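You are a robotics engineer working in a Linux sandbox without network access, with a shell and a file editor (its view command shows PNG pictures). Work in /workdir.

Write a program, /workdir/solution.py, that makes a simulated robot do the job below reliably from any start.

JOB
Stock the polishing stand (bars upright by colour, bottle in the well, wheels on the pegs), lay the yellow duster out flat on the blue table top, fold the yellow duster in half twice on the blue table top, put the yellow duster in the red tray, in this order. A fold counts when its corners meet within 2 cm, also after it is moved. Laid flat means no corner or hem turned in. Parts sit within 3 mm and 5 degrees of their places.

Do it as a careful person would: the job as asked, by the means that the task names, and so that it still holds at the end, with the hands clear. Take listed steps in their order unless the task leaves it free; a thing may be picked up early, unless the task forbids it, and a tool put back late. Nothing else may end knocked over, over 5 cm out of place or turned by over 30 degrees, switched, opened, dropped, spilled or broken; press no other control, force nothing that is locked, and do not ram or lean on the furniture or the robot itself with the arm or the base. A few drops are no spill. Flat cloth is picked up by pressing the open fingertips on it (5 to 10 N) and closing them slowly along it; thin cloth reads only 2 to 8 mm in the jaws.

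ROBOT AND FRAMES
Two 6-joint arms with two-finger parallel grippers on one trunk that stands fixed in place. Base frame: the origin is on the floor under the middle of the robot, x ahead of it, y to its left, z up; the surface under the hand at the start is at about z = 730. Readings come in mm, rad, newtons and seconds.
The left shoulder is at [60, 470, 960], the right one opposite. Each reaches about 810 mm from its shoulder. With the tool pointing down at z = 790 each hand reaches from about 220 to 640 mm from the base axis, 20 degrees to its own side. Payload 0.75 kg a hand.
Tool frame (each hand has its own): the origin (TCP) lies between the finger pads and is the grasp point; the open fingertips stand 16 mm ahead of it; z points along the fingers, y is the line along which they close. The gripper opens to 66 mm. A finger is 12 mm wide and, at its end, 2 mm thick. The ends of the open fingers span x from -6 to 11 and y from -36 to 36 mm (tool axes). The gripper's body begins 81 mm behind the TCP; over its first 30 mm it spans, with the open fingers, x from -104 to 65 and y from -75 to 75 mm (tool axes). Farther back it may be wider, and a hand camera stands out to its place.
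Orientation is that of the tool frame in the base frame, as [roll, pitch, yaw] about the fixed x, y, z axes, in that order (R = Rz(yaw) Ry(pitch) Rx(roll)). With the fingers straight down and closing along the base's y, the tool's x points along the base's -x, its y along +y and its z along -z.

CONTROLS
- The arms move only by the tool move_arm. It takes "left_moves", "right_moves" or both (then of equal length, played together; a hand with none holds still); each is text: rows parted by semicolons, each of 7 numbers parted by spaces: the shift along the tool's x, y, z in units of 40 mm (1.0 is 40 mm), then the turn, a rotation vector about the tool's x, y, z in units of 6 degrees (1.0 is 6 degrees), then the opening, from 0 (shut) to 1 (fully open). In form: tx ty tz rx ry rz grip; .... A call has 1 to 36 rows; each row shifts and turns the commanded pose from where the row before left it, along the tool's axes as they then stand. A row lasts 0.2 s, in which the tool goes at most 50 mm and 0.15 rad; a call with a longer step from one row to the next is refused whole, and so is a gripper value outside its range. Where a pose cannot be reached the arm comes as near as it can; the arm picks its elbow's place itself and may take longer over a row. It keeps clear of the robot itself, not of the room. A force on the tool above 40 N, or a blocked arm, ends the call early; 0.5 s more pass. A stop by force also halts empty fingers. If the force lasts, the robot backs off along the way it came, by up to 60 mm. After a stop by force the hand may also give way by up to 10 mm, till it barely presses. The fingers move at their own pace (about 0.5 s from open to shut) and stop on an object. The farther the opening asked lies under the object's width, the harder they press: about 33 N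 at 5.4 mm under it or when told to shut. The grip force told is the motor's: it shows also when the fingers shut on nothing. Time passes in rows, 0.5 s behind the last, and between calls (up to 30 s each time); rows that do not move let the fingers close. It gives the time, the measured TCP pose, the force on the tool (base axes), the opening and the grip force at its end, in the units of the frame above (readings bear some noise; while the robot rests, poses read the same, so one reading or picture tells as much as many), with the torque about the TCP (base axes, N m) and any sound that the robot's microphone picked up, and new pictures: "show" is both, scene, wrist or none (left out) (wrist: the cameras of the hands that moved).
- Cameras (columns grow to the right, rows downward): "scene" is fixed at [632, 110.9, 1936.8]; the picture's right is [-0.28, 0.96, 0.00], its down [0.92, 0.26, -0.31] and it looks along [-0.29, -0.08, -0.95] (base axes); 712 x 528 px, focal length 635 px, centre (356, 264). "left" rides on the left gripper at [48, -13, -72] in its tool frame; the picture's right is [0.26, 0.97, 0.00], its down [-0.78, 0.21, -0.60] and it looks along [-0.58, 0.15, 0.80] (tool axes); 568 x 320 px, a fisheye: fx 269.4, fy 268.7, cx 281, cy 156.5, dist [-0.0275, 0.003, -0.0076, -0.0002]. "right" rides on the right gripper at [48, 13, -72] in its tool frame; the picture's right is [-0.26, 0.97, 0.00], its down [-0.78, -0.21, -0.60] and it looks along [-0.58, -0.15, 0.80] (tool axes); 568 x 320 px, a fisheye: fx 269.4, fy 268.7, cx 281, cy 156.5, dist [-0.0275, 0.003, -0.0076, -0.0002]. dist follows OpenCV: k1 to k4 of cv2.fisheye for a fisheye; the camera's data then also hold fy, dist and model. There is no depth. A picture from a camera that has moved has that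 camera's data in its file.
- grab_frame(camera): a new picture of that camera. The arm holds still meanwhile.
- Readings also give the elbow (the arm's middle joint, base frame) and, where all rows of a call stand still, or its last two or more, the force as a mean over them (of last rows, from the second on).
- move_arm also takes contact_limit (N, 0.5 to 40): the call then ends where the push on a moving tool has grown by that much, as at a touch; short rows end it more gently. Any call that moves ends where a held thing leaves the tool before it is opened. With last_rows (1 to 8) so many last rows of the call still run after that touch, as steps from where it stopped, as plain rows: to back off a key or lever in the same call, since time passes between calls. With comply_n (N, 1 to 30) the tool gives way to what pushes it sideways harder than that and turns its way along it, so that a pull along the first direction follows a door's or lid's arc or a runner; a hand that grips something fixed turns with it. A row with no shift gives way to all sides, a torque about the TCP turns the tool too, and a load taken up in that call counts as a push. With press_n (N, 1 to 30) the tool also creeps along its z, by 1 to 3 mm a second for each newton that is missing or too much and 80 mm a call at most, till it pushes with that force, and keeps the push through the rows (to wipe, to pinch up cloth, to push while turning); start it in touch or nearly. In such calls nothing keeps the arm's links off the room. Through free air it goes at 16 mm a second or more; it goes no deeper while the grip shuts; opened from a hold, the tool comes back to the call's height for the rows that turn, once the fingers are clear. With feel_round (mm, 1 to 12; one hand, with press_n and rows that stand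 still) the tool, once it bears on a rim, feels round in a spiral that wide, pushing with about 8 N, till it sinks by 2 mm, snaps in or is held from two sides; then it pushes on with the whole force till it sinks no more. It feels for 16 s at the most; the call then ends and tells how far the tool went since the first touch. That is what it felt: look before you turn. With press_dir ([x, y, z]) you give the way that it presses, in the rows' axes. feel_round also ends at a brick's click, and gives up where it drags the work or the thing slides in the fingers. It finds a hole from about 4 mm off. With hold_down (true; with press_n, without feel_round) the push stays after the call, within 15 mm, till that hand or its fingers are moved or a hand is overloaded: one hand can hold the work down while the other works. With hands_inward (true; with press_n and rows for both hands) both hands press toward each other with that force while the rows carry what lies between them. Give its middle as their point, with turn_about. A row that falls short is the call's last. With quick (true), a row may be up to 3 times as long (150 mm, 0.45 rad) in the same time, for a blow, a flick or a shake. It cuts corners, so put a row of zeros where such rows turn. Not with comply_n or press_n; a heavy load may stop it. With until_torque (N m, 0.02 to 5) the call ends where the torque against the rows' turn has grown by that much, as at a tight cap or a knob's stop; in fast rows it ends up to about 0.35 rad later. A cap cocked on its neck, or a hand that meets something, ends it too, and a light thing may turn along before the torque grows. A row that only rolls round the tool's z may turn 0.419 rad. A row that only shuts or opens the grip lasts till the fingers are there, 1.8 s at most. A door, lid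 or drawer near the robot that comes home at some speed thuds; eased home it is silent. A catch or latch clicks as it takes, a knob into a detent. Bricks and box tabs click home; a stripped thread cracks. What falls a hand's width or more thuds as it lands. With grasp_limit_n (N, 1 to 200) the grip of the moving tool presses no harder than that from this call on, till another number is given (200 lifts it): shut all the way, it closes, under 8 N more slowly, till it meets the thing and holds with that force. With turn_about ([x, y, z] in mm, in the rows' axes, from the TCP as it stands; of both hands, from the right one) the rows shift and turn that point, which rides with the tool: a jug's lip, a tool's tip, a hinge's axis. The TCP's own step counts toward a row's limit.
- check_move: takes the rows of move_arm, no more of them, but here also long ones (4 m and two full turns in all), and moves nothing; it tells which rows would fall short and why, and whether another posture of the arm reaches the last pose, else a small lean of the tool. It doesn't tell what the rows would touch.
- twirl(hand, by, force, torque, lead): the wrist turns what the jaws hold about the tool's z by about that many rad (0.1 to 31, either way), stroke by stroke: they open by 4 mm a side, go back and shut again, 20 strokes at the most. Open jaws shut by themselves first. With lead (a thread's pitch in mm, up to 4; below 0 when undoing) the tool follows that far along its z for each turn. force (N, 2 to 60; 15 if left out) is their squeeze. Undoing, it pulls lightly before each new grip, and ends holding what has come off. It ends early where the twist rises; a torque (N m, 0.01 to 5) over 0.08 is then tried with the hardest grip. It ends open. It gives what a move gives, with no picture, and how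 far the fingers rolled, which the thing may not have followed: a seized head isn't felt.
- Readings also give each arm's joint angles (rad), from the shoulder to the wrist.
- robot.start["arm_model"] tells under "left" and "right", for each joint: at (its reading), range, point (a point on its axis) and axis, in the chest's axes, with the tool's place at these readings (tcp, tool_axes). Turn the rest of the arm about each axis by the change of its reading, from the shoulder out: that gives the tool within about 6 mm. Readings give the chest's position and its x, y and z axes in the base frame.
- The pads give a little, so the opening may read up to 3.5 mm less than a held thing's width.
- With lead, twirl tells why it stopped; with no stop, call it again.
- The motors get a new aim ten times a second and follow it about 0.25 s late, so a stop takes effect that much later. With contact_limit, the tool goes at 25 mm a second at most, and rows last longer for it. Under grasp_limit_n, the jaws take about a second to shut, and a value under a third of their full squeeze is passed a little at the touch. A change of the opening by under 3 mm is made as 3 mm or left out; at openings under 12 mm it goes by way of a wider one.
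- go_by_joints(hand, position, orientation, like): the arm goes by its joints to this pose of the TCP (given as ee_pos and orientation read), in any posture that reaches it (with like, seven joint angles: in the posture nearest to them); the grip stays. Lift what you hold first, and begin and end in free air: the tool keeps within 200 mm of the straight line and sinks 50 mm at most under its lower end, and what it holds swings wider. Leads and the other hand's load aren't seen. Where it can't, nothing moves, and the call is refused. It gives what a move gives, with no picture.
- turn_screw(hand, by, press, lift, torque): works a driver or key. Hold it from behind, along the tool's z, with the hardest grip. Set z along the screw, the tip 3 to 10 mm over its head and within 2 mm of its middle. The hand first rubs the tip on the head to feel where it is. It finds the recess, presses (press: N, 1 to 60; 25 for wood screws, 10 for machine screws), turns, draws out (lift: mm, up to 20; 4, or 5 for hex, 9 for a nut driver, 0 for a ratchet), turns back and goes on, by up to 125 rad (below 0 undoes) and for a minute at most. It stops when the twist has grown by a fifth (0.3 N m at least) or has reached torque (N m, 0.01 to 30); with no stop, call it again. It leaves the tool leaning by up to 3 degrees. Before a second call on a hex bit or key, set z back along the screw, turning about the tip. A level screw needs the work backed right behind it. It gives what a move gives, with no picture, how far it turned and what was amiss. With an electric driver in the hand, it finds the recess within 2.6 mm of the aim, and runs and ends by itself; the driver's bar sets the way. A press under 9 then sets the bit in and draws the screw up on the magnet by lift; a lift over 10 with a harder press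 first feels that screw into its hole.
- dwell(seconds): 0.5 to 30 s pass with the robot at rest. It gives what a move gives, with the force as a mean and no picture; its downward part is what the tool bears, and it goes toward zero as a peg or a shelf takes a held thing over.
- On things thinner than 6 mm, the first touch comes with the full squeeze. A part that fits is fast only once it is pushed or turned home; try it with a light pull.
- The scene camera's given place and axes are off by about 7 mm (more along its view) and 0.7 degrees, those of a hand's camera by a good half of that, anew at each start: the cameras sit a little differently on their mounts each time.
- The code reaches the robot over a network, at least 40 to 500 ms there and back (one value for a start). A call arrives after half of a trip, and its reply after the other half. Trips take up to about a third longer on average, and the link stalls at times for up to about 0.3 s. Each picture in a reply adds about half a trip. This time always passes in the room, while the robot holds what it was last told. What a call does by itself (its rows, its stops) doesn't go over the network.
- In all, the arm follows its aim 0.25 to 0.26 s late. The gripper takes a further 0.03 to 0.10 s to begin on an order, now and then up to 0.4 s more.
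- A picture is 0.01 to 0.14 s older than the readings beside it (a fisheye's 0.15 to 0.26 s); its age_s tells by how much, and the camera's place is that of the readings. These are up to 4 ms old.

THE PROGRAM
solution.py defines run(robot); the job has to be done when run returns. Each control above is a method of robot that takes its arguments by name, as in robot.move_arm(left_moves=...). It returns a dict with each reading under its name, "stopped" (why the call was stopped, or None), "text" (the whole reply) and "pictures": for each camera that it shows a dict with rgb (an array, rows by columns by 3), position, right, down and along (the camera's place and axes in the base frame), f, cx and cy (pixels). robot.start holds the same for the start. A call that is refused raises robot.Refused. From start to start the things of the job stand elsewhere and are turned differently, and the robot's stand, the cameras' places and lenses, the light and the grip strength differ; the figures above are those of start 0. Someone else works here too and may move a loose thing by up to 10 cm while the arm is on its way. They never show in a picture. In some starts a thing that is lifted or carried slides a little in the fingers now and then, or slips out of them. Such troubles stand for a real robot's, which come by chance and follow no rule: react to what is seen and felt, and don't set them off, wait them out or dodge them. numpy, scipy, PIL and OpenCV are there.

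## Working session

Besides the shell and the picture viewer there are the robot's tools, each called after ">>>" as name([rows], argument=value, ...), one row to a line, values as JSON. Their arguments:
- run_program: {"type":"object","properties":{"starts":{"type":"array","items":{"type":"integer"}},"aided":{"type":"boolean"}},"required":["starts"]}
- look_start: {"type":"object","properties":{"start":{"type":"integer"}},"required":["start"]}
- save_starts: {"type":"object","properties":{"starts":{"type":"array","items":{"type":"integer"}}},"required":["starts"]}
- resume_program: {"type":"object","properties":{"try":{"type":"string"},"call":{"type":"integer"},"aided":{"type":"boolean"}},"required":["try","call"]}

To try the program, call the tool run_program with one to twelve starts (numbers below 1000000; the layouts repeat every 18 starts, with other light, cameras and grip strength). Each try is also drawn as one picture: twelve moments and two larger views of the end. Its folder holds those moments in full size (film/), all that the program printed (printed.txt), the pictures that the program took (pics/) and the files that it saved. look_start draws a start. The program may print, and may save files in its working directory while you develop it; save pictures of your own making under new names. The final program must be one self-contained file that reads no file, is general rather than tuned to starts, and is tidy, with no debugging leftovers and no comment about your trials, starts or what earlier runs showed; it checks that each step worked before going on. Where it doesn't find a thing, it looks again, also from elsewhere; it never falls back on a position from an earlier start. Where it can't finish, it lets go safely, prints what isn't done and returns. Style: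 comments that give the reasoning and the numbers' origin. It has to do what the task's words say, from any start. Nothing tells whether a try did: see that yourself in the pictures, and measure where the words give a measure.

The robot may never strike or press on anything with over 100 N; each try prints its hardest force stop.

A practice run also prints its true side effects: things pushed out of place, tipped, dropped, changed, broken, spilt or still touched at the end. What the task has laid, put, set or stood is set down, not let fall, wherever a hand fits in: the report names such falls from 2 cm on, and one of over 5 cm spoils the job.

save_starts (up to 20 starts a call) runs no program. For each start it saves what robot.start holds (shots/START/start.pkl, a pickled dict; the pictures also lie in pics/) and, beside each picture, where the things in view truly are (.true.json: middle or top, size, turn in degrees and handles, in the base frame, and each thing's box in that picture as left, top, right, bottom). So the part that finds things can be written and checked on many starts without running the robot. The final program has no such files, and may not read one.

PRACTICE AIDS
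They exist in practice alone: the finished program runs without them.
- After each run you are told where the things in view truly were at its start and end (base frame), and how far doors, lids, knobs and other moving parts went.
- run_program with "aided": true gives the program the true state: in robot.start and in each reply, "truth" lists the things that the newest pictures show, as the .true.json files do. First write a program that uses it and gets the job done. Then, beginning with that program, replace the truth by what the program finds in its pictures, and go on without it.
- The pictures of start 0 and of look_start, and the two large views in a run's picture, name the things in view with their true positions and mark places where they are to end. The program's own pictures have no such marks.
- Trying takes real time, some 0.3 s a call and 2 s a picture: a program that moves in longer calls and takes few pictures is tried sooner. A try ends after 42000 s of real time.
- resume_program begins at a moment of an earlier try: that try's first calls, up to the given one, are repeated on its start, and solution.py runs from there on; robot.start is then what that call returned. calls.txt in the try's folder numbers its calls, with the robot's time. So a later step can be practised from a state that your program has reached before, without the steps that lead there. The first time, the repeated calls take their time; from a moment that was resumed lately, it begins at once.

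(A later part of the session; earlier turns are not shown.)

View /workdir/v/a.png

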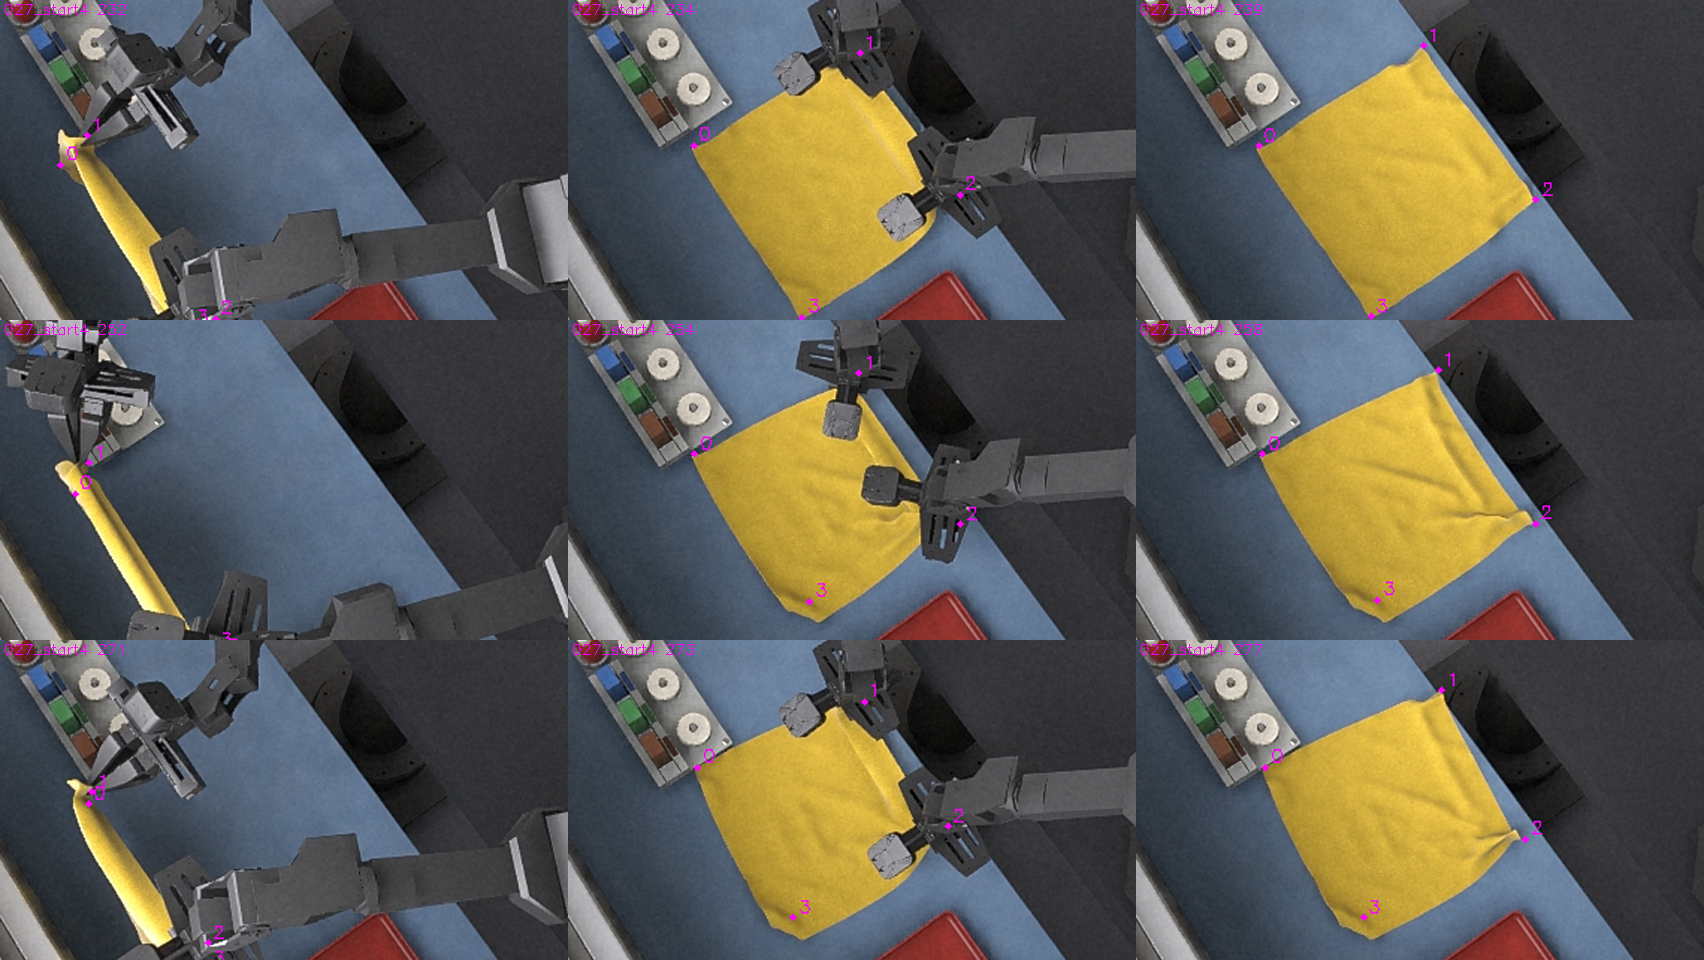

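```bash
cd /workdir
python3 dev/lg.py 027_start4 'pressed|pinched|LOST|TIGHT|STOP' 170 | sed -n 1,40p | cut -c1-150 | grep -v pinched; cat dev/off.py; cat build.py; grep -n "def hovering" -A6 src/*.py; grep -n "def find_tray" -A28 src/40_parts.py
```

```text
== 027_start4
223 pressed left [317 247 732] [ 1.4 -0.6 2.4] [-0.6 0.2 10] lean 0.00
228 pressed right [307 19 728] [ 2.5 2.6 -1.5] [-3.2 -4.7 10] lean 0.00
243 pressed left [290 233 732] [-1.7 1.1 2.8] [-1.8 2.2 9.3] lean -5.00
248 pressed right [292 3.3 729] [-0.4 0.7 -0.2] [-3.9 -9.1 11] lean -5.00
262 pressed left [285 233 732] [-1. 0.5 2.2] [-2.7 2.8 10] lean 0.00
267 pressed right [272 24. 728] [ 1.2 2. -1.1] [-3.1 -7.4 10] lean 0.00
281 pressed left [303. 217 732] [ 1.8 -2.6 2.3] [-4.4 2.8 11] lean 0.00
286 pressed right [276 22 729] [-0.3 1.9 -0.4] [ 3.2 8. 12] lean -10
300 pressed left [287. 242 732. ] [ 2. -0.1 2. ] [-1.5 1.6 12] lean 0.00
305 pressed right [277. 28 728] [ 1.1 2. -1.3] [-2.8 -8.5 10] lean 0.00
319 pressed left [288 219. 732] [-0.2 -1.2 2.4] [-0.2 -1.2 11] lean 0.00
324 pressed right [281 22 728] [ 2.3 3.5 -1.4] [-3.6 -7.9 9.3] lean 0.00
325 CARRY TIGHT right 33 -0.04
328 CARRY TIGHT right 49 -0.11
338 pressed left [313 206 732] [ 1.4 -2.2 2.5] [-2.2 3.3 12] lean 0.00
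343 pressed right [284 21. 769] [ 2.1 3.7 39] [ 0.4 0.7 14] lean -10
344 LOST
352 pressed left [296 242 732] [ 1.5 -2.3 2.3] [-2.5 1.5 12. ] lean 0.00
357 pressed right [270 32. 729] [ 0.4 1.8 -0.9] [-1.3 -4.8 10] lean -5.00
from lib import *
import lib,pickle,glob,sys
sys.path.insert(0,'/workdir')
from mont import mont
np.set_printoptions(suppress=True,precision=1,linewidth=220)
def load(f):
    d=pickle.load(open(f,'rb'));L=d['lens']
    pic=dict(rgb=d['rgb'],f=L['focal'][0],fy=L['focal'][1],cx=L['centre'][0],cy=L['centre'][1],dist=L['dist'])
    v=View(pic,Pose(d['p'],d['R']));v.clear=np.unpackbits(d['clear'])[:v.clear.size].reshape(v.clear.shape)>0;v.reference=d['ref'];v.d=d;v.name=d['name'];v.truth=d['truth']
    v.hands={k:Pose(p,R) for k,(p,R,w) in d['hands'].items()}
    return v
def img(v,s=1): return cv2.resize(v.rgb.astype(np.uint8),None,fx=s,fy=s,interpolation=cv2.INTER_CUBIC)
def dots(im,px,s=1,c=(255,0,255),r=1):
    for u in np.atleast_2d(px):
        if abs(u).max()<5000: cv2.circle(im,tuple(((u+.5)*s-.5).round().astype(int).tolist()),r,c,-1)
    return im
def show(ims,cols=2,s=1,labels=None,out='/workdir/v/a.png'): mont(ims,cols,s,out,labels)
import sys,glob
parts=sorted(glob.glob('/workdir/src/*.py'))
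txt='\n\n'.join(open(p).read().strip('\n')+'\n' for p in parts)
if len(sys.argv)>1:
    txt+='\n\n'+open('/workdir/dev/debug.py').read()+'\n\n'+open(sys.argv[1]).read()
open('/workdir/solution.py','w').write(txt)
open('/workdir/dev/lib.py','w').write('\n\n'.join(open(p).read() for p in parts))
src/50_stock.py:34:def hovering(tool, height):
src/50_stock.py-35-    """The tool drawn back along the fingers till their tips are so high over the table."""
src/50_stock.py-36-    tips = tool((TIP_X, 0, TIP))[2] - TABLE_Z
src/50_stock.py-37-    return tool.backed(max(0.0, height - tips) / -tool.R[2, 2])
src/50_stock.py-38-
src/50_stock.py-39-
src/50_stock.py-40-class Seat:
166:    def find_tray(self, view):
167-        """The tray is the one large red thing on the table. True if it is found."""
168-        for blob, area in patches(view, "red", self.over_table(view.spots(), 10)):
169-            if area > 15000:
170-                outline, (x, y, _) = Outline(view, blob), view.lift(mask_pixels(blob).mean(0), 10)
171-                fits = [outline.fit(TRAY, lambda v: on_table(x + v[0], y + v[1], yaw + v[2]), (40, 40, 1.0))
172-                        for yaw in (0.0, 45 * DEG)]
173-                best = max(fits, key=lambda pose: outline.match(pose(TRAY)))
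174-                if outline.match(best(TRAY)) > 0.85:
175-                    self.tray = on_table(*best.p[:2], wrap(best.yaw, np.pi / 2))
176-                    return True
177-        return False
178-
179-    def on_stand(self, points, margin=0.0):
180-        return (np.abs(self.stand.inv()(points)[..., :2]) < np.add(PLATE_HALF, margin)).all(-1)
181-
182-    def parts_seen(self, view):
183-        region = self.over_table(view.spots(), 10) | self.over_table(view.spots(80), 10)
184-        stand = view.silhouette(self.stand(box_points(*STAND_BOX)))
185-        for body in [part.points for part in self.seated] + [self.tray(TRAY)]:
186-            region &= ~grown(view.silhouette(body), 3)
187-        region &= ~grown(grown(view.painted("yellow"), -1), 4)      # the duster's shaded folds look brown
188-        seen = []
189-        for colour, kind in KINDS.items():
190-            found = []
191-            for blob, area in patches(view, colour, region & ~grown(stand, 2) if kind == "wheel" else region):
192-                # From a bar's end face (750 mm2) to its broadside (2900), less what may be hidden.
193-                part = part_in(view, blob, colour) if 450 < area < 5000 else None
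194-                if part and part.match > 0.62 and self.over_table(part.pose.p, -5):
```

```bash
cd /workdir && cat > dev/t17.py <<'E'
from off import *
st=pickle.load(open('/workdir/shots/0/start.pkl','rb'))
R=Arm('right',st);L=Arm('left',st)
def far(arm,y,h,head):
    for x in range(800,300,-5):
        p=at((x,y),h)
        if reaches(arm,p,bearing(arm,p)*head): return x
for ty in (30,80,130,180,230):
    by=np.clip(60,ty-178+146+22,ty+6)
    print(ty,by,[[far(R,by-s,h,hd) for hd in (0,.5,1)] for s,h in ((122,280),(122,210),(122,105),(165,105),(122,0))],[far(L,by+122,h,0) for h in (280,105,0)])
print(R.hand,R.upper,R.fore)
E
cd dev && python3 t17.py; diff ../src/70_duster.py ../src_old1/70_duster.py | head -5; sed -n 1,60p ../src/20_vision.py | grep -n "def " ; grep -n "def \|^class " ../src/20_vision.py
```

```text
30 36 [[720, 750, 755], [720, 755, 755], [685, 720, 725], [720, 745, 750], [615, 650, 655]] [770, 740, 675]
80 70 [[685, 730, 735], [690, 735, 735], [655, 695, 705], [695, 725, 725], [580, 625, 630]] [790, 760, 700]
130 120 [[630, 690, 705], [635, 695, 710], [595, 655, 670], [645, 690, 700], [515, 580, 590]] [800, 785, 725]
180 170 [[555, 645, 665], [560, 650, 670], [515, 610, 630], [585, 650, 665], [425, 525, 545]] [800, 800, 745]
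230 220 [[435, 590, 625], [445, 595, 615], [390, 550, 580], [500, 600, 615], [None, 450, 485]] [800, 800, 755]
199.72503598697884 305.8602622113569 300.0995834718869
4,7d3
< HEM = SIDE - 2 * GRAB / np.sqrt(2)      # between two such pinches
< INSET = 24.0                            # and hems this far in
< ASIDE = 80.0
< X, Y = np.eye(2)
6:    def __init__(self, picture):
11:    def stretch(self, angle):
14:    def pixels(self, X):
21:    def rays(self, pixels):
32:def given_pose(picture):
40:    def __init__(self, picture, pose):
50:    def project(self, points, pose=None):
54:    def lift(self, pixels, height):
59:    def spots(self, height=0.0):
3:class Lens:
6:    def __init__(self, picture):
11:    def stretch(self, angle):
14:    def pixels(self, X):
21:    def rays(self, pixels):
32:def given_pose(picture):
37:class View:
40:    def __init__(self, picture, pose):
50:    def project(self, points, pose=None):
54:    def lift(self, pixels, height):
59:    def spots(self, height=0.0):
63:    def colours(self, pixels, blur=0.6):
70:    def shows(self, pixels, border=3):
76:    def silhouette(self, points):
83:    def cover(self, points, margin=2):
86:    def table_chroma(self, region):
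93:    def painted(self, colour):
112:def grown(mask, pixels):
118:def blobs(mask, least):
125:def mask_pixels(mask):
135:def edge_line(a, b, across, mix, step=4.0):
142:def edge_box(x0, x1, y0, y1, z, mix, inward, step=4.0):
149:def ring(radius, z, count=32):
154:def edge_ring(centre, radius, mix, inward, count=32):
159:def edge_pixels(view, seen_from, edges):
168:class Matches:
171:    def __init__(self, view, seen_from, edges, reach):
189:    def misses(self, seen_from):
192:    def hits(self, seen_from, within=0.9):
196:def softened(misses, scale):
201:def fit_edges(view, edges, seen_from, spread, reaches=(8, 5, 3, 2)):
216:def edge_score(view, seen_from, edges, blur=2.0):
```

```bash
cd /workdir && rm -rf src_old2 && cp -r src src_old2 && python3 - <<'E'
import re
p='src/60_hands.py'; s=open(p).read()
s=s.replace('''def tips_at(point, heading, lean):
    R = hand_turn(heading, lean)
    return Pose(point - R @ PINCH, R)
''','''def tips_at(point, heading, lean=0.0, toward=None):
    """A hand with its fingertips at a point. Upright it would have this heading, which is also the direction
    of the ridge in its jaws. It leans along the heading, so that the jaws stay level, or else `toward` another."""
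    toward = heading if toward is None else toward
    R = hand_turn(toward, lean) @ rot_z(toward - heading)
    return Pose(point - R @ PINCH, R)
''')
a=s.index('def attitude(pose):'); b=s.index('class Pincher')
s=s[:a]+'''def heading_of(pose):
    """The heading that a hand has when it is set upright by the shortest turn."""
    axis = np.cross(pose.R[:, 2], -UP)
    return angle_of(-rot(unit(axis) * np.arctan2(norm(axis), -pose.R[2, 2])) @ pose.R[:, 0])


def reaches(arm, point, heading):
    return any(arm.room(tips_at(point, heading, lean, bearing(arm, point))) > 0.02 for lean in CARRY_LEANS)


def hands_gap(a, b):
    """Between two hands at these poses."""
    return norm(a(HAND_SHAPE)[:, None] - b(HAND_SHAPE)).min()


'''+s[b:]
s=s.replace('''CARRY_LEANS = np.arange(-24, 79, 3) * DEG
''','''CARRY_LEANS = np.arange(-24, 79, 3) * DEG
# What the hand has within the box of its body: a bracket, the fingers' rails and the camera.
HAND_SHAPE = np.vstack([spaced((-104, 0), (-42, 42), (-81, -81)), spaced((-28, 28), (-75, 75), (-81, -81)),
                        spaced((30, 72), (-34, 34), (-70, -70)), spaced((-10, 15), (-50, 50), (-40, -40)), [PINCH]])
''')
a=s.index('        """Poses that take the fingertips through'); b=s.index('        path, k = [], totals.argmin()')
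s=s[:a]+'''        """Poses that take the fingertips through the points. The hand ends turned to `heading`, or else
        in line with the arm. It leans in the arm's plane, as little as its reach and the things around allow."""
        first, near, far = heading_of(arm.pose), bearing(arm, tips(arm)), bearing(arm, points[-1])
        yaws = np.linspace(near + wrap(first - near), far + (0.0 if heading is None else wrap(heading - far)),
                           len(points) + 1)[1:]
        lean = np.arctan2(arm.pose.R[:, 2] @ rot_z(near)[:, 0], -arm.pose.R[2, 2])
        askew = rotvec(arm.pose.R @ tips_at(tips(arm), first, lean, near).R.T)      # taken out on the way
        columns, body = self.obstacles(), hand_points(8)
        change = np.abs(CARRY_LEANS - CARRY_LEANS[:, None])
        change += 99 * (change > 7 * DEG)
        totals, options, choices = 9 * np.abs(CARRY_LEANS - lean), [], []
        for k, (point, yaw) in enumerate(zip(points, yaws)):
            rest = Pose(point, rot(askew * max(0.0, 1 - (k + 1) / 12)))
            poses = [rest * tips_at(np.zeros(3), yaw, lean, bearing(arm, point)) for lean in CARRY_LEANS]
            costs = 0.3 * np.abs(CARRY_LEANS) + [100 * max(0.0, 0.05 - arm.room(pose))
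                                                 + 0.3 * max(0.0, 15 - columns.clearance(pose(body))) for pose in poses]
            options.append(poses)
            choices.append((totals + change).argmin(1))
            totals = (totals + change).min(1) + costs
'''+s[b:]
a=s.index('        """Lay down what hangs `length`'); b=s.index('        self.carry({arm: [at(end + (step')
s=s[:a]+'''        """Lay down what hangs `length` below the hands, going `run` along `way` to {arm: xy}.

        The lower hem touches down at once and is swept along the table, so that it trails and can't turn
        under. Then the hands come down on the arc on which a chain that drags on the table is just taut.
        """
        stations = [(20, 0.85 * length), *((run - ahead * length - 12, height * length) for ahead, height in
                                          ((0.68, 0.78), (0.46, 0.66), (0.27, 0.47), (0.09, 0.22))), (run, last)]
'''+s[b:]
s=s.replace('''    def pinch_pose(self, arm, spot, along=None, give=0.0, span=SPAN, least=0.0):
        """The best pose for pinching at a spot, or None. The ridge that the jaws raise is to run within
        `give` of the direction `along`, if there is one; the hand leans by `least` or more."""
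        columns, points, point = self.obstacles(), hand_points(span), at(spot, 0)
''','''    def pinch_pose(self, arm, spot, along=None, give=0.0, span=SPAN, other=None):
        """The best pose for pinching at a spot, or None. The ridge that the jaws raise is to run within
        `give` of the direction `along`, if there is one. `other` is where the other hand will be by then."""
        columns, points, point = self.obstacles(), hand_points(span), at(spot, 0)
        other = other or self.other(arm).pose
''')
s=s.replace(" or (least and lean < least - 1e-6):",":")
s=s.replace("            if gap > 4 and merit > best[1]:\n","            if gap > 4 and merit > best[1] and min(hands_gap(pose, other) for pose in poses) > 25:\n")
s=s.replace('"lean", attitude(pose)[1] / DEG)','"heading", heading_of(pose) / DEG, "lean", np.arccos(min(1, -pose.R[2, 2])) / DEG)')
open(p,'w').write(s)
E
cat > dev/main_p3.py <<'E'
def run(robot):
    w = restore(Folder, robot, resumed(robot))
    for v in ('C', 'C', 'E', 'A', 'C', 'E', 'A', 'D'):
        try:
            cloth = w.duster(); c = cloth_truth(w, 'state'); note('flat', cloth.flat(), cloth.frame()[2], cloth.area ** .5, [round(float(k.doubt), 1) for k in cloth.corners()]); checkpoint(w)
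            note('TRIAL', v); heads = {}
            for arm, (p, inward), side in zip(w.arms, near_pair(c), (1, -1)):
                deep = rot_z(side * 45 * DEG)[:2, :2] @ inward; along = rot_z(-side * 45 * DEG)[:2, :2] @ inward
                spot, ridge, span, heads[arm], apart = {'A': (p + 24 * along + 15 * deep, deep, 36, 0., 225), 'C': (p + 15 * along + 23 * deep, along, 36, -side * np.pi / 2, 254),
                    'E': (p + 15 * along + 12 * deep, along, 32, -side * np.pi / 2, 254), 'D': (p + 27 * inward, inward, 36, -side * np.pi / 4, 245)}[v]
                w.pinch(arm, w.pinch_pose(arm, spot, ridge, span=span), span)
            end = w.bed - (SIDE / 2 - 24) * X; run = 345.
            spots = w.pair(end + run * X, Y, apart)
            w.carry({arm: [at((2 * tips(arm)[:2] + spot) / 3, 180), at(spot - 25 * X, 300), at(spot, 272)] for arm, spot in spots.items()}, heads)
            cloth_truth(w, 'sheet')
            w.drape(w.pair(end, Y, apart), -X, run, 268, heads)
        except Lost:
            note('LOST')
        w.release()
    cloth = w.duster(); c = cloth_truth(w, 'state')
E
./b.sh main_p3 && cat > dev/t17.py <<'E'
from off import *
for h,l,t in ((.3,.5,.3),(1.5,.9,.6),(-1.2,-.3,.2)):
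    p=tips_at(np.zeros(3),h,l,t); print(heading_of(p),p.R[:,2]*100)
print(heading_of(Pose(R=DOWN)), hands_gap(tips_at(at((300,127),0),-np.pi/2),tips_at(at((300,-127),0),np.pi/2)), len(HAND_SHAPE))
E
cd dev && python3 t17.py
```

```text
0.29999999999999993 [ 45.8  14.2 -87.8]
1.5000000000000002 [ 64.7  44.2 -62.2]
-1.2 [-29.   -5.9 -95.5]
0.0 39.19999999999999 202
```

>>> resume_program(try="019_start4", call=218, aided=true)

```text
start 4: the program crashed; ended at 818 s after 128 calls; force stops 0; side effects: duster is still touched; picture: runs/028_start4/film.png
truly, at the start (base frame, mm): compound bar middle [313.0, -194.0, 766.0], turned -53.0 degrees; compound bar middle [411.0, -243.0, 766.0], turned 65.0 degrees; compound bar middle [345.0, 22.0, 766.0], turned -35.0 degrees; felt wheel middle [321.0, -43.0, 739.0], turned -92.0 degrees; felt wheel middle [394.0, -142.0, 739.0], turned 127.0 degrees; felt wheel middle [308.0, -267.0, 739.0], turned -152.0 degrees; polish bottle middle [435.0, -299.0, 770.0], turned -135.0 degrees; yellow duster middle [404.0, 155.0, 745.0], its own corners [[432.0, 129.0, 731.0], [417.0, 13.0, 736.0], [339.0, 176.0, 763.0], [452.0, 263.0, 731.0]], 30% lying open; blue table top top [493.0, 130.0, 730.0], turned 90.0 degrees; red tray top [450.0, 425.0, 734.0], turned 90.0 degrees; red tray middle [450.0, 425.0, 742.0], turned -90.0 degrees
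truly, at the end (base frame, mm): compound bar middle [562.0, -92.0, 774.0], turned 90.0 degrees; compound bar middle [562.0, -152.0, 774.0], turned -89.0 degrees; compound bar middle [563.0, -211.0, 774.0], turned -89.0 degrees; felt wheel middle [501.0, -180.0, 747.0], turned -134.0 degrees; felt wheel middle [500.0, -264.0, 747.0], turned 91.0 degrees; felt wheel middle [500.0, -96.0, 747.0], turned -168.0 degrees; polish bottle middle [561.0, -280.0, 778.0], turned -92.0 degrees; yellow duster middle [371.0, 120.0, 733.0], its own corners [[484.0, -52.0, 740.0], [261.0, 3.0, 733.0], [259.0, 277.0, 741.0], [530.0, 238.0, 731.0]], 86% lying open; blue table top top [493.0, 130.0, 730.0], turned 90.0 degrees; red tray top [450.0, 425.0, 734.0], turned 90.0 degrees; brown spares box left lid wing middle [332.0, -635.0, 731.0], turned to 0.0 degrees (shut 90.0, open 0.0); red tray middle [450.0, 425.0, 742.0], turned -90.0 degrees; brown spares box left back ear middle [322.0, -745.0, 731.0], turned to 0.0 degrees (shut 90.0, open 0.0); brown spares box lid middle [428.0, -638.0, 731.0], turned to 0.0 degrees (shut 90.0, open 0.0); brown spares box lid flap middle [428.0, -537.0, 731.0], turned to 0.0 degrees (shut 90.0, open 0.0); brown spares box back wall middle [428.0, -745.0, 731.0], turned to -0.0 degrees (shut 90.0, open 0.0)
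truly, parts that move: brown spares box left lid wing turns from 90 (shut) to 0 (open) degrees: 0 at the start, 0 to 0 on the way, 0 at the end; brown spares box left back ear turns from 90 (shut) to 0 (open) degrees: 0 at the start, 0 to 0 on the way, 0 at the end; brown spares box lid turns from 90 (shut) to 0 (open) degrees: 0 at the start, 0 to 0 on the way, 0 at the end; brown spares box lid flap turns from 90 (shut) to 0 (open) degrees: 0 at the start, 0 to 0 on the way, 0 at the end; brown spares box back wall turns from 90 (shut) to 0 (open) degrees: -0 at the start, -0 to -0 on the way, -0 at the end
Traceback (most recent call last):
  File "solution.py", line 2172, in run
    w.pinch(arm, w.pinch_pose(arm, spot, ridge, span=span), span)
    ~~~~~~~^^^^^^^^^^^^^^^^^^^^^^^^^^^^^^^^^^^^^^^^^^^^^^^^^^^^^^
  File "solution.py", line 1740, in pinch
    self.fly(arm, hovering(pose, 75), opening=span)
                  ~~~~~~~~^^^^^^^^^^
  File "solution.py", line 1183, in hovering
    tips = tool((TIP_X, 0, TIP))[2] - TABLE_Z
           ~~~~^^^^^^^^^^^^^^^^^
TypeError: 'NoneType' object is not callable
```

```bash
cd /workdir && python3 dev/lg.py 028_start4 'sheet|state|TRIAL|LOST|TIGHT|STOP|pinched' 150 && python3 dev/sv.py 4 1.1 028_start4:tag=state
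```

```text
== 028_start4
219 state [[508,-26,14],[288,-11,5],[301,277,14],[478,198,2]] sides [221,288,194,226] top 24 open 0.80
219 TRIAL C
224 pinched left [ 1.9 -0.8 2.3] [-2. 1.6 8.6] 3.70
229 pinched right [ 2.2 4.1 -0.5] [3.1 4. 9.5] 2.20
231 sheet [[666,-25,12],[629,-7,243],[627,258,252],[648,255,21]] sides [235,265,232,281] top 279 open 0.13
237 state [[537,-44,6],[252,-32,3],[256,250,3],[541,248,1]] sides [285,282,285,292] top 11 open 0.98
237 TRIAL C
242 pinched left [ 4.6 -3.1 2.5] [-1.9 2.3 7.7] 4.80
247 pinched right [ 4.9 4. -0.4] [-2.7 -6.3 9. ] 3.70
249 sheet [[667,-11,3],[633,-15,257],[625,259,249],[646,271,19]] sides [256,274,231,283] top 277 open 0.14
255 state [[541,-36,7],[265,-29,3],[254,260,5],[542,257,1]] sides [276,289,288,293] top 16 open 0.98
255 TRIAL E
260 pinched left [ 1.7 -2.6 2.2] [0.5 1.6 8.7] 1.90
265 pinched right [ 3.7 6.3 -0.4] [ 0.5 -1.8 7.8] 2.20
267 sheet [[662,-42,7],[637,-10,252],[633,255,271],[645,223,1]] sides [248,266,272,266] top 275 open 0.15
273 state [[548,-49,18],[269,-26,1],[286,261,9],[575,230,1]] sides [280,288,291,281] top 18 open 0.98
273 TRIAL A
278 pinched left [ 0.5 -0.8 2.5] [-2.5 2.1 9.3] 3.00
283 pinched right [ 1.7 5.4 -0.8] [1.5 4.3 8.8] 3.30
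285 sheet [[667,-34,31],[627,15,244],[625,229,255],[639,251,20]] sides [222,214,236,287] top 278 open 0.14
291 state [[533,-59,17],[259,-20,1],[277,255,9],[566,230,1]] sides [277,276,290,291] top 17 open 0.97
291 TRIAL C
296 pinched left [ 0.4 -1.7 2.4] [0.5 0.7 8.8] 2.20
301 pinched right [ 3.6 4.6 -0.6] [-1. -3.4 8.8] 2.20
303 sheet [[655,-8,10],[641,-2,240],[639,264,260],[590,258,25]] sides [231,267,240,274] top 277 open 0.11
309 state [[538,-29,7],[294,-19,1],[258,257,1],[540,264,1]] sides [244,278,282,293] top 26 open 0.91
309 TRIAL E
314 pinched left [ 3.3 -1.5 2.5] [-1. 1.2 7.7] 3.70
319 pinched right [1.6 2.6 0.6] [-0.4 -0.1 9.4] 4.10
321 sheet [[658,-41,41],[648,-4,226],[633,266,268],[630,241,9]] sides [189,274,260,285] top 274 open 0.10
327 state [[499,-59,17],[285,-15,6],[257,268,2],[542,226,1]] sides [219,284,288,289] top 27 open 0.89
327 TRIAL A
332 pinched left [ 1.7 -2.3 2.3] [-1.1 -0.1 8.9] 3.30
337 pinched right [ 1.2 4.1 -0.6] [-0.4 -2.7 8.2] 0.00
337 LOST
341 state [[481,-54,11],[261,1,2],[251,271,1],[537,233,1]] sides [227,270,289,293] top 26 open 0.89
341 TRIAL D
346 pinched left [-1. 0.3 4.4] [-0.5 0.1 9.6] 3.70
```

View /workdir/v/a.png

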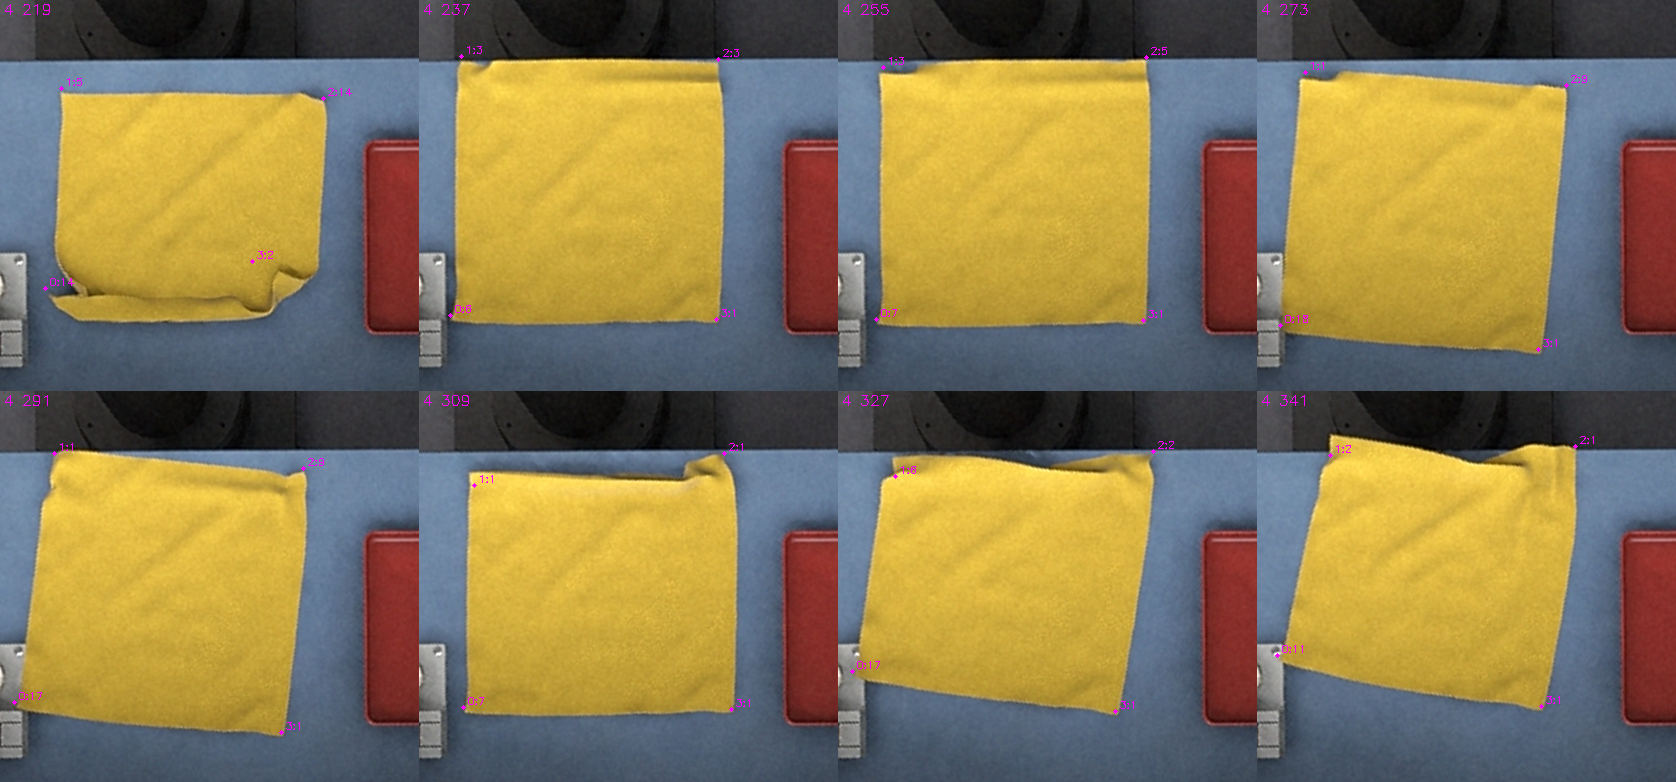

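```bash
cd /workdir && python3 dev/lg.py 028_start4 'flat' 150
python3 - <<'E'
p='src/55_cloth.py'; s=open(p).read()
s=s.replace('''    def inside(self, depth):
        return self.point + depth * self.inward

''','''    @property
    def clean(self):
        return self.doubt < 3.3

    def inside(self, depth):
        return self.point + depth * self.inward

''')
s=s.replace('''    def rectangle(self):
''','''    def hems(self, least=235.0):
        """Straight stretches of the outline that begin at a clean corner: (start, end, whole), counterclockwise.
        The whole ones, which end at a second corner, come first; then the longer ones."""
        corners, found = [corner for corner in self.corners() if corner.clean], []
        for corner, side in itertools.product(corners, (1, -1)):
            first = np.argmin(norm(self.outline - corner.point))
            indices = (first + side * np.arange(int((SIDE + 24) / STEP))) % len(self.outline)
            run = self.outline[indices] - corner.point
            for k in range(len(run) - 1, int(least / STEP), -1):
                way = unit(run[k])
                if (np.abs(cross(run[:k], way)).max() < 14 and way @ corner.legs[side < 0] > np.cos(20 * DEG)
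                        and norm(run[k]) > least and self.free[indices[:k]].mean() > 0.8):
                    partners = [other.point for other in corners if norm(other.point - corner.point - run[k]) < 28
                                and norm(other.point - corner.point) > SIDE - 30]
                    ends = corner.point, partners[0] if partners else corner.point + run[k - 7]
                    found.append((*ends[::side], bool(partners)))
                    break
        return sorted(found, key=lambda hem: (not hem[2], hem[0][0] + hem[1][0] if hem[2] else -norm(hem[0] - hem[1])))

    def rectangle(self):
''')
s=s.replace('''    def beside(self, corner, distance, depth):
        """The spot `depth` inside the outline, so far clockwise from a corner."""
        k = np.argmin(norm(self.outline - corner.point)) - int(distance / STEP)
''','''    def inside(self, point, depth, aside=0.0):
        """The spot `depth` inside the outline, near a point or so far clockwise from it."""
        k = np.argmin(norm(self.outline - point)) - int(aside / STEP)
''')
open(p,'w').write(s)

p='src/60_hands.py'; s=open(p).read()
a=s.index('    def drape('); b=s.index('    def pinch_pose')
s=s[:a]+'''    def drape(self, ends, way, run, length, headings, last=8.0):
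        """Lay down what hangs `length` below the hands, going `run` along `way` to {arm: xy}.

        The lower hem touches down at once and is swept along the table, so that it trails and can't turn
        under. Then the hands come down on the arc on which a chain that drags on the table is just taut.
        The last bit, to the height `last`, is straight down; with None they stop half way down.
        """
        stations = [(20, 0.85 * length)] + [(run - ahead * length - 12, height * length) for ahead, height in
                                            ((0.68, 0.78), (0.46, 0.66), (0.27, 0.47))]
        if last:
            stations += [(run - 0.09 * length - 12, 0.22 * length + 6), (run, last + 16), (run, last)]
        self.carry({arm: [at(end + (step - run) * way, height) for step, height in stations]
                    for arm, end in ends.items()}, headings, 17)
        cloth_truth(self, "laid")

'''+s[b:]
s=s.replace('''    def pinch(self, arm, pose, span=SPAN, shift=(0.0, 0.0)):
        """Press the open fingertips on the table at a pose and close them, going by `shift` meanwhile."""
''','''    def pair_poses(self, spots, span=SPAN):
        """Both hands' poses for pinching at {arm: spot}, with a ridge from hand to hand; or None."""
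        ridge = spots[self.left] - spots[self.right]
        right = self.pinch_pose(self.right, spots[self.right], ridge, span=span)
        left = right and self.pinch_pose(self.left, spots[self.left], ridge, span=span, other=right)
        return left and {self.left: left, self.right: right}

    def pinch(self, arm, pose, span=SPAN, shift=(0.0, 0.0)):
        """Press the open fingertips on the table at a pose and close them, going by `shift` meanwhile."""
        if pose is None:
            raise Lost
''')
open(p,'w').write(s)

open('src/70_duster.py','w').write('''# ---------------------------------------------------------------- spreading the duster

X, Y = np.eye(2)
# A hem is pinched with one finger on the bare table, so that no strip is left over that could turn under.
HEM_SPAN, HEM_DEPTH, HEM_END = 32.0, 12.0, 15.0
HANG = SIDE - 24                        # of the duster below two such pinches
GRAB = 27.0                             # a tip that may be anything is pinched this far in
ASIDE = 80.0                            # along a hem from its corner: then one corner hangs 58 mm lower than the next


class Spreader(Pincher):

    @property
    def bed(self):
        """The middle of the duster's place: between stand and tray, as near as platform and table allow."""
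        near = max(PLATFORM_X + 72, self.table.p[0] - TABLE_HALF[0] + 20)
        stand = self.stand(box_points(*STAND_BOX))[:, 1].max()
        # The right arm runs out of reach when the table stands far to the left, so keep to the stand's side.
        return np.array([near + SIDE / 2, min(stand + SIDE / 2 + 34, (stand + self.tray(TRAY)[:, 1].min()) / 2)])

    def duster(self, height=2.0):
        """The duster's outline in a new picture from above."""
        for _ in range(3):
            view = self.look()
            cloth = cloth_in(view, height)
            if cloth:
                self.find_tray(view)
                return cloth
        raise Lost

    def pair(self, middle, apart):
        return {self.left: middle + apart / 2 * Y, self.right: middle - apart / 2 * Y}

    def facing(self, apart):
        """Headings that keep the ridges in line, if the hands have room for that."""
        turn = np.pi / 2 if apart > 235 else 0.0
        return {self.left: -turn, self.right: turn}

    def hoist(self, middle, apart, height):
        spots = self.pair(middle, apart)
        self.carry({arm: [at((2 * tips(arm)[:2] + spot) / 3, 0.6 * height), at(spot, height)]
                    for arm, spot in spots.items()}, self.facing(apart))

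    def corner_pose(self, arm, corner, legs=(0, 1)):
        """A pinch whose ridge runs along one of the corner's hems; along the diagonal it often won't rise."""
        for k in legs:
            leg = corner.legs[k]
            spot = corner.point + 18 * leg + 21 * corner.legs[1 - k] if corner.clean else corner.inside(GRAB)
            pose = self.pinch_pose(arm, spot, leg, 10 * DEG if corner.clean else 30 * DEG)
            if pose:
                return pose
        return None

    def hem_poses(self, cloth, start, end):
        way = unit(end - start)
        spots = [cloth.inside(point, HEM_DEPTH) for point in (start + HEM_END * way, end - HEM_END * way)]
        for left, right in (spots, spots[::-1]):
            poses = unit(left - right)[1] > -0.3 and self.pair_poses({self.left: left, self.right: right}, HEM_SPAN)
            if poses:
                return poses
        return None

    def take_any(self, cloth, tip=None, aside=False):
        """Get the duster into the left hand: at this tip or on its hem, else wherever a hand reaches it."""
        others = sorted(cloth.corners(), key=lambda corner: corner.doubt)
        for arm in self.arms:
            pose = aside and self.pinch_pose(arm, cloth.inside(tip.point, 18, ASIDE))
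            for corner in ([tip] if tip else []) + others:
                pose = pose or self.corner_pose(arm, corner)
            pose = pose or self.pinch_pose(arm, cloth.middle)
            if pose:
                self.pinch(arm, pose)
                if arm is self.left:
                    return
                self.carry({arm: [tips(arm) + 380 * UP, at(self.bed - (60, 60), 380), at(self.bed - (60, 60), 15)]})
                break
        raise Lost

    def trail(self):
        """Let the duster hang from the left hand and drag it toward the tray till its lowest point trails flat."""
        x = min(self.bed[0] - 60, self.stand(box_points(*STAND_BOX))[:, 0].min() - 85)
        y = self.bed[1] + 160
        start = max(y - 480, -230)
        self.carry({self.left: [tips(self.left) + 200 * UP, at((x + 10, y - 200), 400), at((x, start), 400)]})
        cloth_truth(self, "hung!")
        self.carry({self.left: [at((x, start + 25), 335), at((x + 20, y - 200), 250), at((x + 60, y), 120)]})

    def trailing_tip(self):
        """The outline and its tip on the stand's side; None for what doesn't show."""
        cloth = cloth_in(self.look())
        ends = cloth and [corner for corner in cloth.corners() if corner.point[1] < cloth.outline[:, 1].min() + 25]
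        return cloth, min(ends, key=lambda corner: corner.doubt) if ends else None

    def take_across(self, cloth):
        """Get a corner into the right hand, and into the left a hem near the opposite corner.

        What hangs lowest is one of the duster's own corners, unless the pinch has caught several
        layers; but then it hangs short.
        """
        tip = min(cloth.corners(), key=lambda corner: corner.doubt, default=None)
        aside = bool(tip) and tip.doubt < 2 and cloth.area > 0.5 * SIDE ** 2
        for _ in range(6):
            self.take_any(cloth, tip, aside)
            self.trail()
            cloth, tip = self.trailing_tip()
            lag = norm(tip.point - tips(self.left)[:2]) if tip else 0.0
            cloth_truth(self, "trailed")
            note("END", aside, lag, tip and (tip.point, round(tip.angle / DEG), round(float(tip.doubt), 1)))
            long = lag > 215
            if long and tip.clean and (aside or lag < 270):
                pose = self.corner_pose(self.right, tip)
                if pose:
                    return self.pinch(self.right, pose)
            self.release()
            cloth, tip = self.trailing_tip()
            if not cloth:
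                break
            aside = long and bool(tip) and tip.clean
        raise Lost

    def sweep_out(self, apart=None):
        """Lift what both hands hold and sweep it forward, so that what hangs lowest trails flat on the
        robot's side. The left hand then lets go. Without `apart` the hands feel how far they can part."""
        start = np.array([self.bed[0] - SIDE / 2 - 10, self.bed[1]])
        self.hoist(start + 15 * X, apart or max(180.0, norm(tips(self.left) - tips(self.right))), HANG + 25)
        apart = apart or self.tauten() - 12
        # The farther apart, the more aslant the duster hangs, and the shorter is its longest flap.
        length = min(HANG, SIDE ** 2 / (apart + 50) - 20)
        self.carry({arm: [at(spot, length + 5)] for arm, spot in self.pair(start, apart).items()}, self.facing(apart))
        cloth_truth(self, "tent")
        note("apart", apart, length)
        run = 272 + 0.27 * length
        self.drape(self.pair(start + run * X, apart), X, run, length, self.facing(apart), None)
        self.put_down(self.left)
        self.park(self.left)
        return apart

    def open_up(self):
        """The right hand keeps its corner, and the left works its way to one next to that.

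        Between the hands the duster hangs like a tent with flaps of unlike length. Swept forward,
        the longer flap's corner trails on the table by itself.
        """
        for _ in range(3):
            apart = self.sweep_out()
            self.check_hold(self.right)
            cloth, held = self.duster(), tips(self.right)[:2]
            cloth_truth(self, "triangle")
            if apart < SIDE - 10 and any(norm(a - b) > SIDE - 30 and a[1] > b[1] + 200 for a, b, _ in cloth.hems()):
                return

            def doubt(corner):
                to_hand = held - corner.point
                return (abs(norm(to_hand) - (SIDE - 45)) / 25 + corner.doubt / 2
                        + np.arccos(min(1.0, corner.legs[0] @ unit(to_hand))) / (25 * DEG))

            apex = min(cloth.corners(), key=doubt, default=None)
            note("APEX", apex and (apex.point, round(apex.angle / DEG), round(float(apex.doubt), 1), round(norm(held - apex.point)), round(float(doubt(apex)), 1)))
            pose = apex and doubt(apex) < 4.5 and self.corner_pose(self.left, apex)
            nearest = cloth.outline[np.argmin(cloth.outline[:, 0])]
            self.pinch(self.left, pose or self.pinch_pose(self.left, cloth.inside(nearest, 18, ASIDE)))
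        self.sweep_out()

    def lay_out(self, apart):
        """Let the duster hang from its near corners and lay it on its place, from the far edge to the near one.

        A pinched corner keeps its side up and its direction in the jaws, so it has to go in front.
        """
        headings, end = self.facing(apart), self.bed - (SIDE / 2 - 18) * X
        run = min(HANG + 80, self.table.p[0] + TABLE_HALF[0] - 46 - end[0])
        while run > HANG + 20 and not all(reaches(arm, at(spot, HANG), headings[arm])
                                          for arm, spot in self.pair(end + run * X, apart).items()):
            run -= 5
        self.hoist(end + (run - 25) * X, apart, HANG + 30)
        self.carry({arm: [at(spot, HANG + 4)] for arm, spot in self.pair(end + run * X, apart).items()}, headings)
        cloth_truth(self, "sheet")
        note("run", run, apart)
        self.drape(self.pair(end, apart), -X, run, HANG, headings)
        self.let_go(*self.arms)

    def put_down(self, arm):
        """Lower what a hand holds onto the duster's place, clear of stand and tray, and let go."""
        spot, height = np.clip(tips(arm)[:2], self.bed - (100, 80), self.bed + (100, 130)), tips(arm)[2] - TABLE_Z
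        try:
            if holding(arm) and height > 32:
                self.carry({arm: [at(spot, max(60, 0.7 * height)), at(spot, 15)]})
        except Lost:
            pass
        self.let_go(arm)

    def release(self):
        """Put down whatever the hands hold, and take them out of the picture."""
        for arm in self.arms:
            if arm.width < 16:
                self.put_down(arm)
            self.park(arm)

    def spread(self, rounds=12):
        """Lay the duster out flat. Returns its outline.

        Only corners that have trailed lie flat for sure. So the duster is swept forward till its near hem
        has, and by that hem it is laid out. Where no hem shows, or this leads nowhere, it is opened up anew.
        """
        done = ""
        for _ in range(rounds):
            try:
                cloth = self.duster()
                cloth_truth(self, "SPREAD?")
                note("RECT", cloth.frame()[2], cloth.shortfall(cloth.rectangle()), cloth.area ** .5, [round(float(k.doubt), 1) for k in cloth.corners()],
                     [(round(norm(a - b)), w) for a, b, w in cloth.hems()])
                checkpoint(self)
                if cloth.flat():
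                    return cloth
                hems = cloth.hems() if cloth.area > 0.52 * SIDE ** 2 else []
                grips = ((self.hem_poses(cloth, a, b), whole and unit(a - b)[1] > 0.7) for a, b, whole in hems)
                poses, near = next((grip for grip in grips if grip[0]), (None, False))
                lay, since = near and not done.endswith("L"), done.split("O")[-1]
                if poses and (lay or not since.endswith("SS") and len(since) < 6):
                    for arm, pose in poses.items():
                        self.pinch(arm, pose, HEM_SPAN)
                    apart = norm(tips(self.left) - tips(self.right)) - 5
                    done += "L" if lay else "S"
                    (self.lay_out if lay else self.sweep_out)(apart)
                else:
                    done += "O"
                    self.take_across(cloth)
                    self.open_up()
                note("DID", done)
            except Lost:
                note("LOST", done, [l.split(", in ")[1] for l in traceback.format_exc().split("\\n") if ", in " in l][1:])
            self.release()
        raise Failed("the duster is not laid out flat")
''')

open('src/80_fold.py','w').write('''# ---------------------------------------------------------------- folding, and the tray

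INSET = 24.0                            # the first fold's line is pinched this far in from the side hems
HALF_HANG = SIDE / 2 - 11               # of the halves below the pinch


class Folder(Spreader):
    """Folds by pinching the fold's own line: lifted there, the halves hang side by side and are laid down as one."""

    def fold_across(self, cloth):
        """The first fold: both hands take the middles of the side hems, and the far half ends on top."""
        middle, ahead, _ = cloth.frame()
        across = left_of(ahead)
        middle, width = cloth.chord(middle, across)
        spots = {arm: cloth.chord(middle + side * (width / 2 - INSET) * across, ahead)[0] for arm, side in zip(self.arms, (1, -1))}
        note("spots", *spots.values())
        poses = self.pair_poses(spots)
        if not poses:
            raise Lost
        for arm, pose in poses.items():
            self.pinch(arm, pose)
        cloth_truth(self, "pinched!")
        apart = norm(tips(self.left) - tips(self.right))
        end, run, headings = self.bed - (SIDE / 2 - 45) * X, HALF_HANG + 70, self.facing(SIDE)
        self.carry({arm: [tips(arm) + 150 * UP, at(spot - 10 * X, 160), at(spot, HALF_HANG + 8)]
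                    for arm, spot in self.pair(end + run * X, apart).items()}, headings, 15)
        cloth_truth(self, "hung!")
        self.drape(self.pair(end, apart), -X, run, HALF_HANG, headings)
        self.let_go(*self.arms)

    def fold_along(self, cloth):
        """The second fold: the left hand takes the strip's middle, and its right half ends on top."""
        arm = self.left
        middle, ahead, _ = cloth.frame()
        across = left_of(ahead)
        spot = cloth.chord(middle + 20 * ahead, across, 35)[0] - 20 * ahead - 3 * across
        note("spot", spot)
        self.pinch(arm, self.pinch_pose(arm, spot, ahead))
        cloth_truth(self, "pinched!")
        headings, end, run = {arm: 0.0}, np.array([spot[0] + 10, self.bed[1] + 110]), HALF_HANG + 70
        self.carry({arm: [at(spot, 150), at(end - (run - 10) * Y, 160), at(end - run * Y, HALF_HANG + 8)]}, headings, 15)
        cloth_truth(self, "hung!")
        self.drape({arm: end}, Y, run, HALF_HANG, headings, 10)
        self.let_go(arm)

    def into_tray(self, cloth):
        """Take the packet by its folded edge and lay it in the tray.

        A pinch from above would get the top layer only. So one finger pins all the layers and stays,
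        while the other comes from the bare table and turns the edge up against it.
        """
        arm, span, inset = self.left, 60.0, 32.0
        middle, ahead, _ = cloth.frame()
        across = left_of(ahead)
        middle, length = cloth.chord(middle, across, 30)
        pose = self.pinch_pose(arm, middle + (length / 2 - inset + span / 2) * across, ahead, span=span)
        self.pinch(arm, pose, span, -0.45 * span * across)
        cloth_truth(self, "pinched!")
        way = self.tray.R[:2, 1]
        headings, end = {arm: self.tray.yaw}, self.tray.p[:2] + 50 * way
        self.carry({arm: [at(tips(arm)[:2] - 20 * across, 100), at(tips(arm)[:2] - 40 * across, 180),
                          at(end - 150 * way, 180)]}, headings, 15)
        cloth_truth(self, "hung!")
        self.carry({arm: [at(end - step * way, height) for step, height in ((130, 157), (97, 107), (37, 67), (18, 30), (0, 14))]},
                   headings, 15)
        self.let_go(arm)
''')
E
cat > dev/main_f1.py <<'E'
def run(robot):
    path = resumed(robot)
    w = restore(Folder, robot, path) if path else Folder(Spy(robot))
    try:
        if not path:
            w.calibrate(); w.stock(); note('STOCKED'); checkpoint(w)
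        note('bed', w.bed)
        cloth = w.spread(7); note('FLAT')
        for step in (w.fold_across, w.fold_along, w.into_tray):
            step(cloth); w.release()
            cloth, c = report(w, step.__name__); note('GAPS', gaps(c), cloth.frame())
            if step != w.into_tray:
                m, ahead, size = cloth.frame()
                for sy in (1, -1): peek(w, w.left, m + size[0] / 2 * ahead + sy * size[1] / 2 * left_of(ahead), -30, 0)
                w.park()
    except Exception:
        note(traceback.format_exc())
E
./b.sh main_f1 && cat > dev/t17.py <<'E'
from off import *
for f in sorted(glob.glob('/workdir/runs/028_start4/v*.pkl'))[::3]:
    v=load(f); c=cloth_in(v)
    if c: print(f[-7:-4],c.flat(),[(a.round().tolist(),b.round().tolist(),w) for a,b,w in c.hems()][:3])
E
cd dev && python3 t17.py
```

```text
== 028_start4
219 flat False [249 289] 263 [6.3,0.8,1.5]
237 flat True [288 293. ] 290 [2.7,1,0.8,1.3]
255 flat False [290 294] 291 [2.6,0.9,0.7,1.1]
273 flat False [293 292] 291 [3.3,0.6,1,1.3]
291 flat False [291. 292] 290 [2.5,0.8,0.8,2.1]
309 flat False [262 295. ] 279 [0.7,0.8,0.6,5.1]
327 flat False [259 295] 279 [0.7,1,1.7,4.2]
341 flat False [261 290] 278 [2.6,0.8,0.7,1.2]
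219 False [([296.0, 279.0], [293.0, -11.0], True), ([296.0, 279.0], [293.0, -11.0], True), ([293.0, -11.0], [525.0, -18.0], False)]
237 True [([258.0, 248.0], [260.0, -36.0], True), ([258.0, 248.0], [260.0, -36.0], True), ([543.0, 250.0], [258.0, 248.0], True)]
255 False [([256.0, 259.0], [275.0, -33.0], True), ([256.0, 259.0], [275.0, -33.0], True), ([545.0, 259.0], [256.0, 259.0], True)]
273 False [([285.0, 262.0], [281.0, -32.0], True), ([285.0, 262.0], [281.0, -32.0], True), ([281.0, -32.0], [555.0, -52.0], True)]
291 False [([285.0, 256.0], [253.0, -17.0], True), ([285.0, 256.0], [253.0, -17.0], True), ([253.0, -17.0], [540.0, -59.0], True)]
309 False [([278.0, -24.0], [544.0, -27.0], True), ([278.0, -24.0], [544.0, -27.0], True), ([544.0, -27.0], [542.0, 266.0], True)]
327 False [([545.0, 228.0], [258.0, 266.0], True), ([545.0, 228.0], [258.0, 266.0], True), ([506.0, -59.0], [545.0, 228.0], True)]
```

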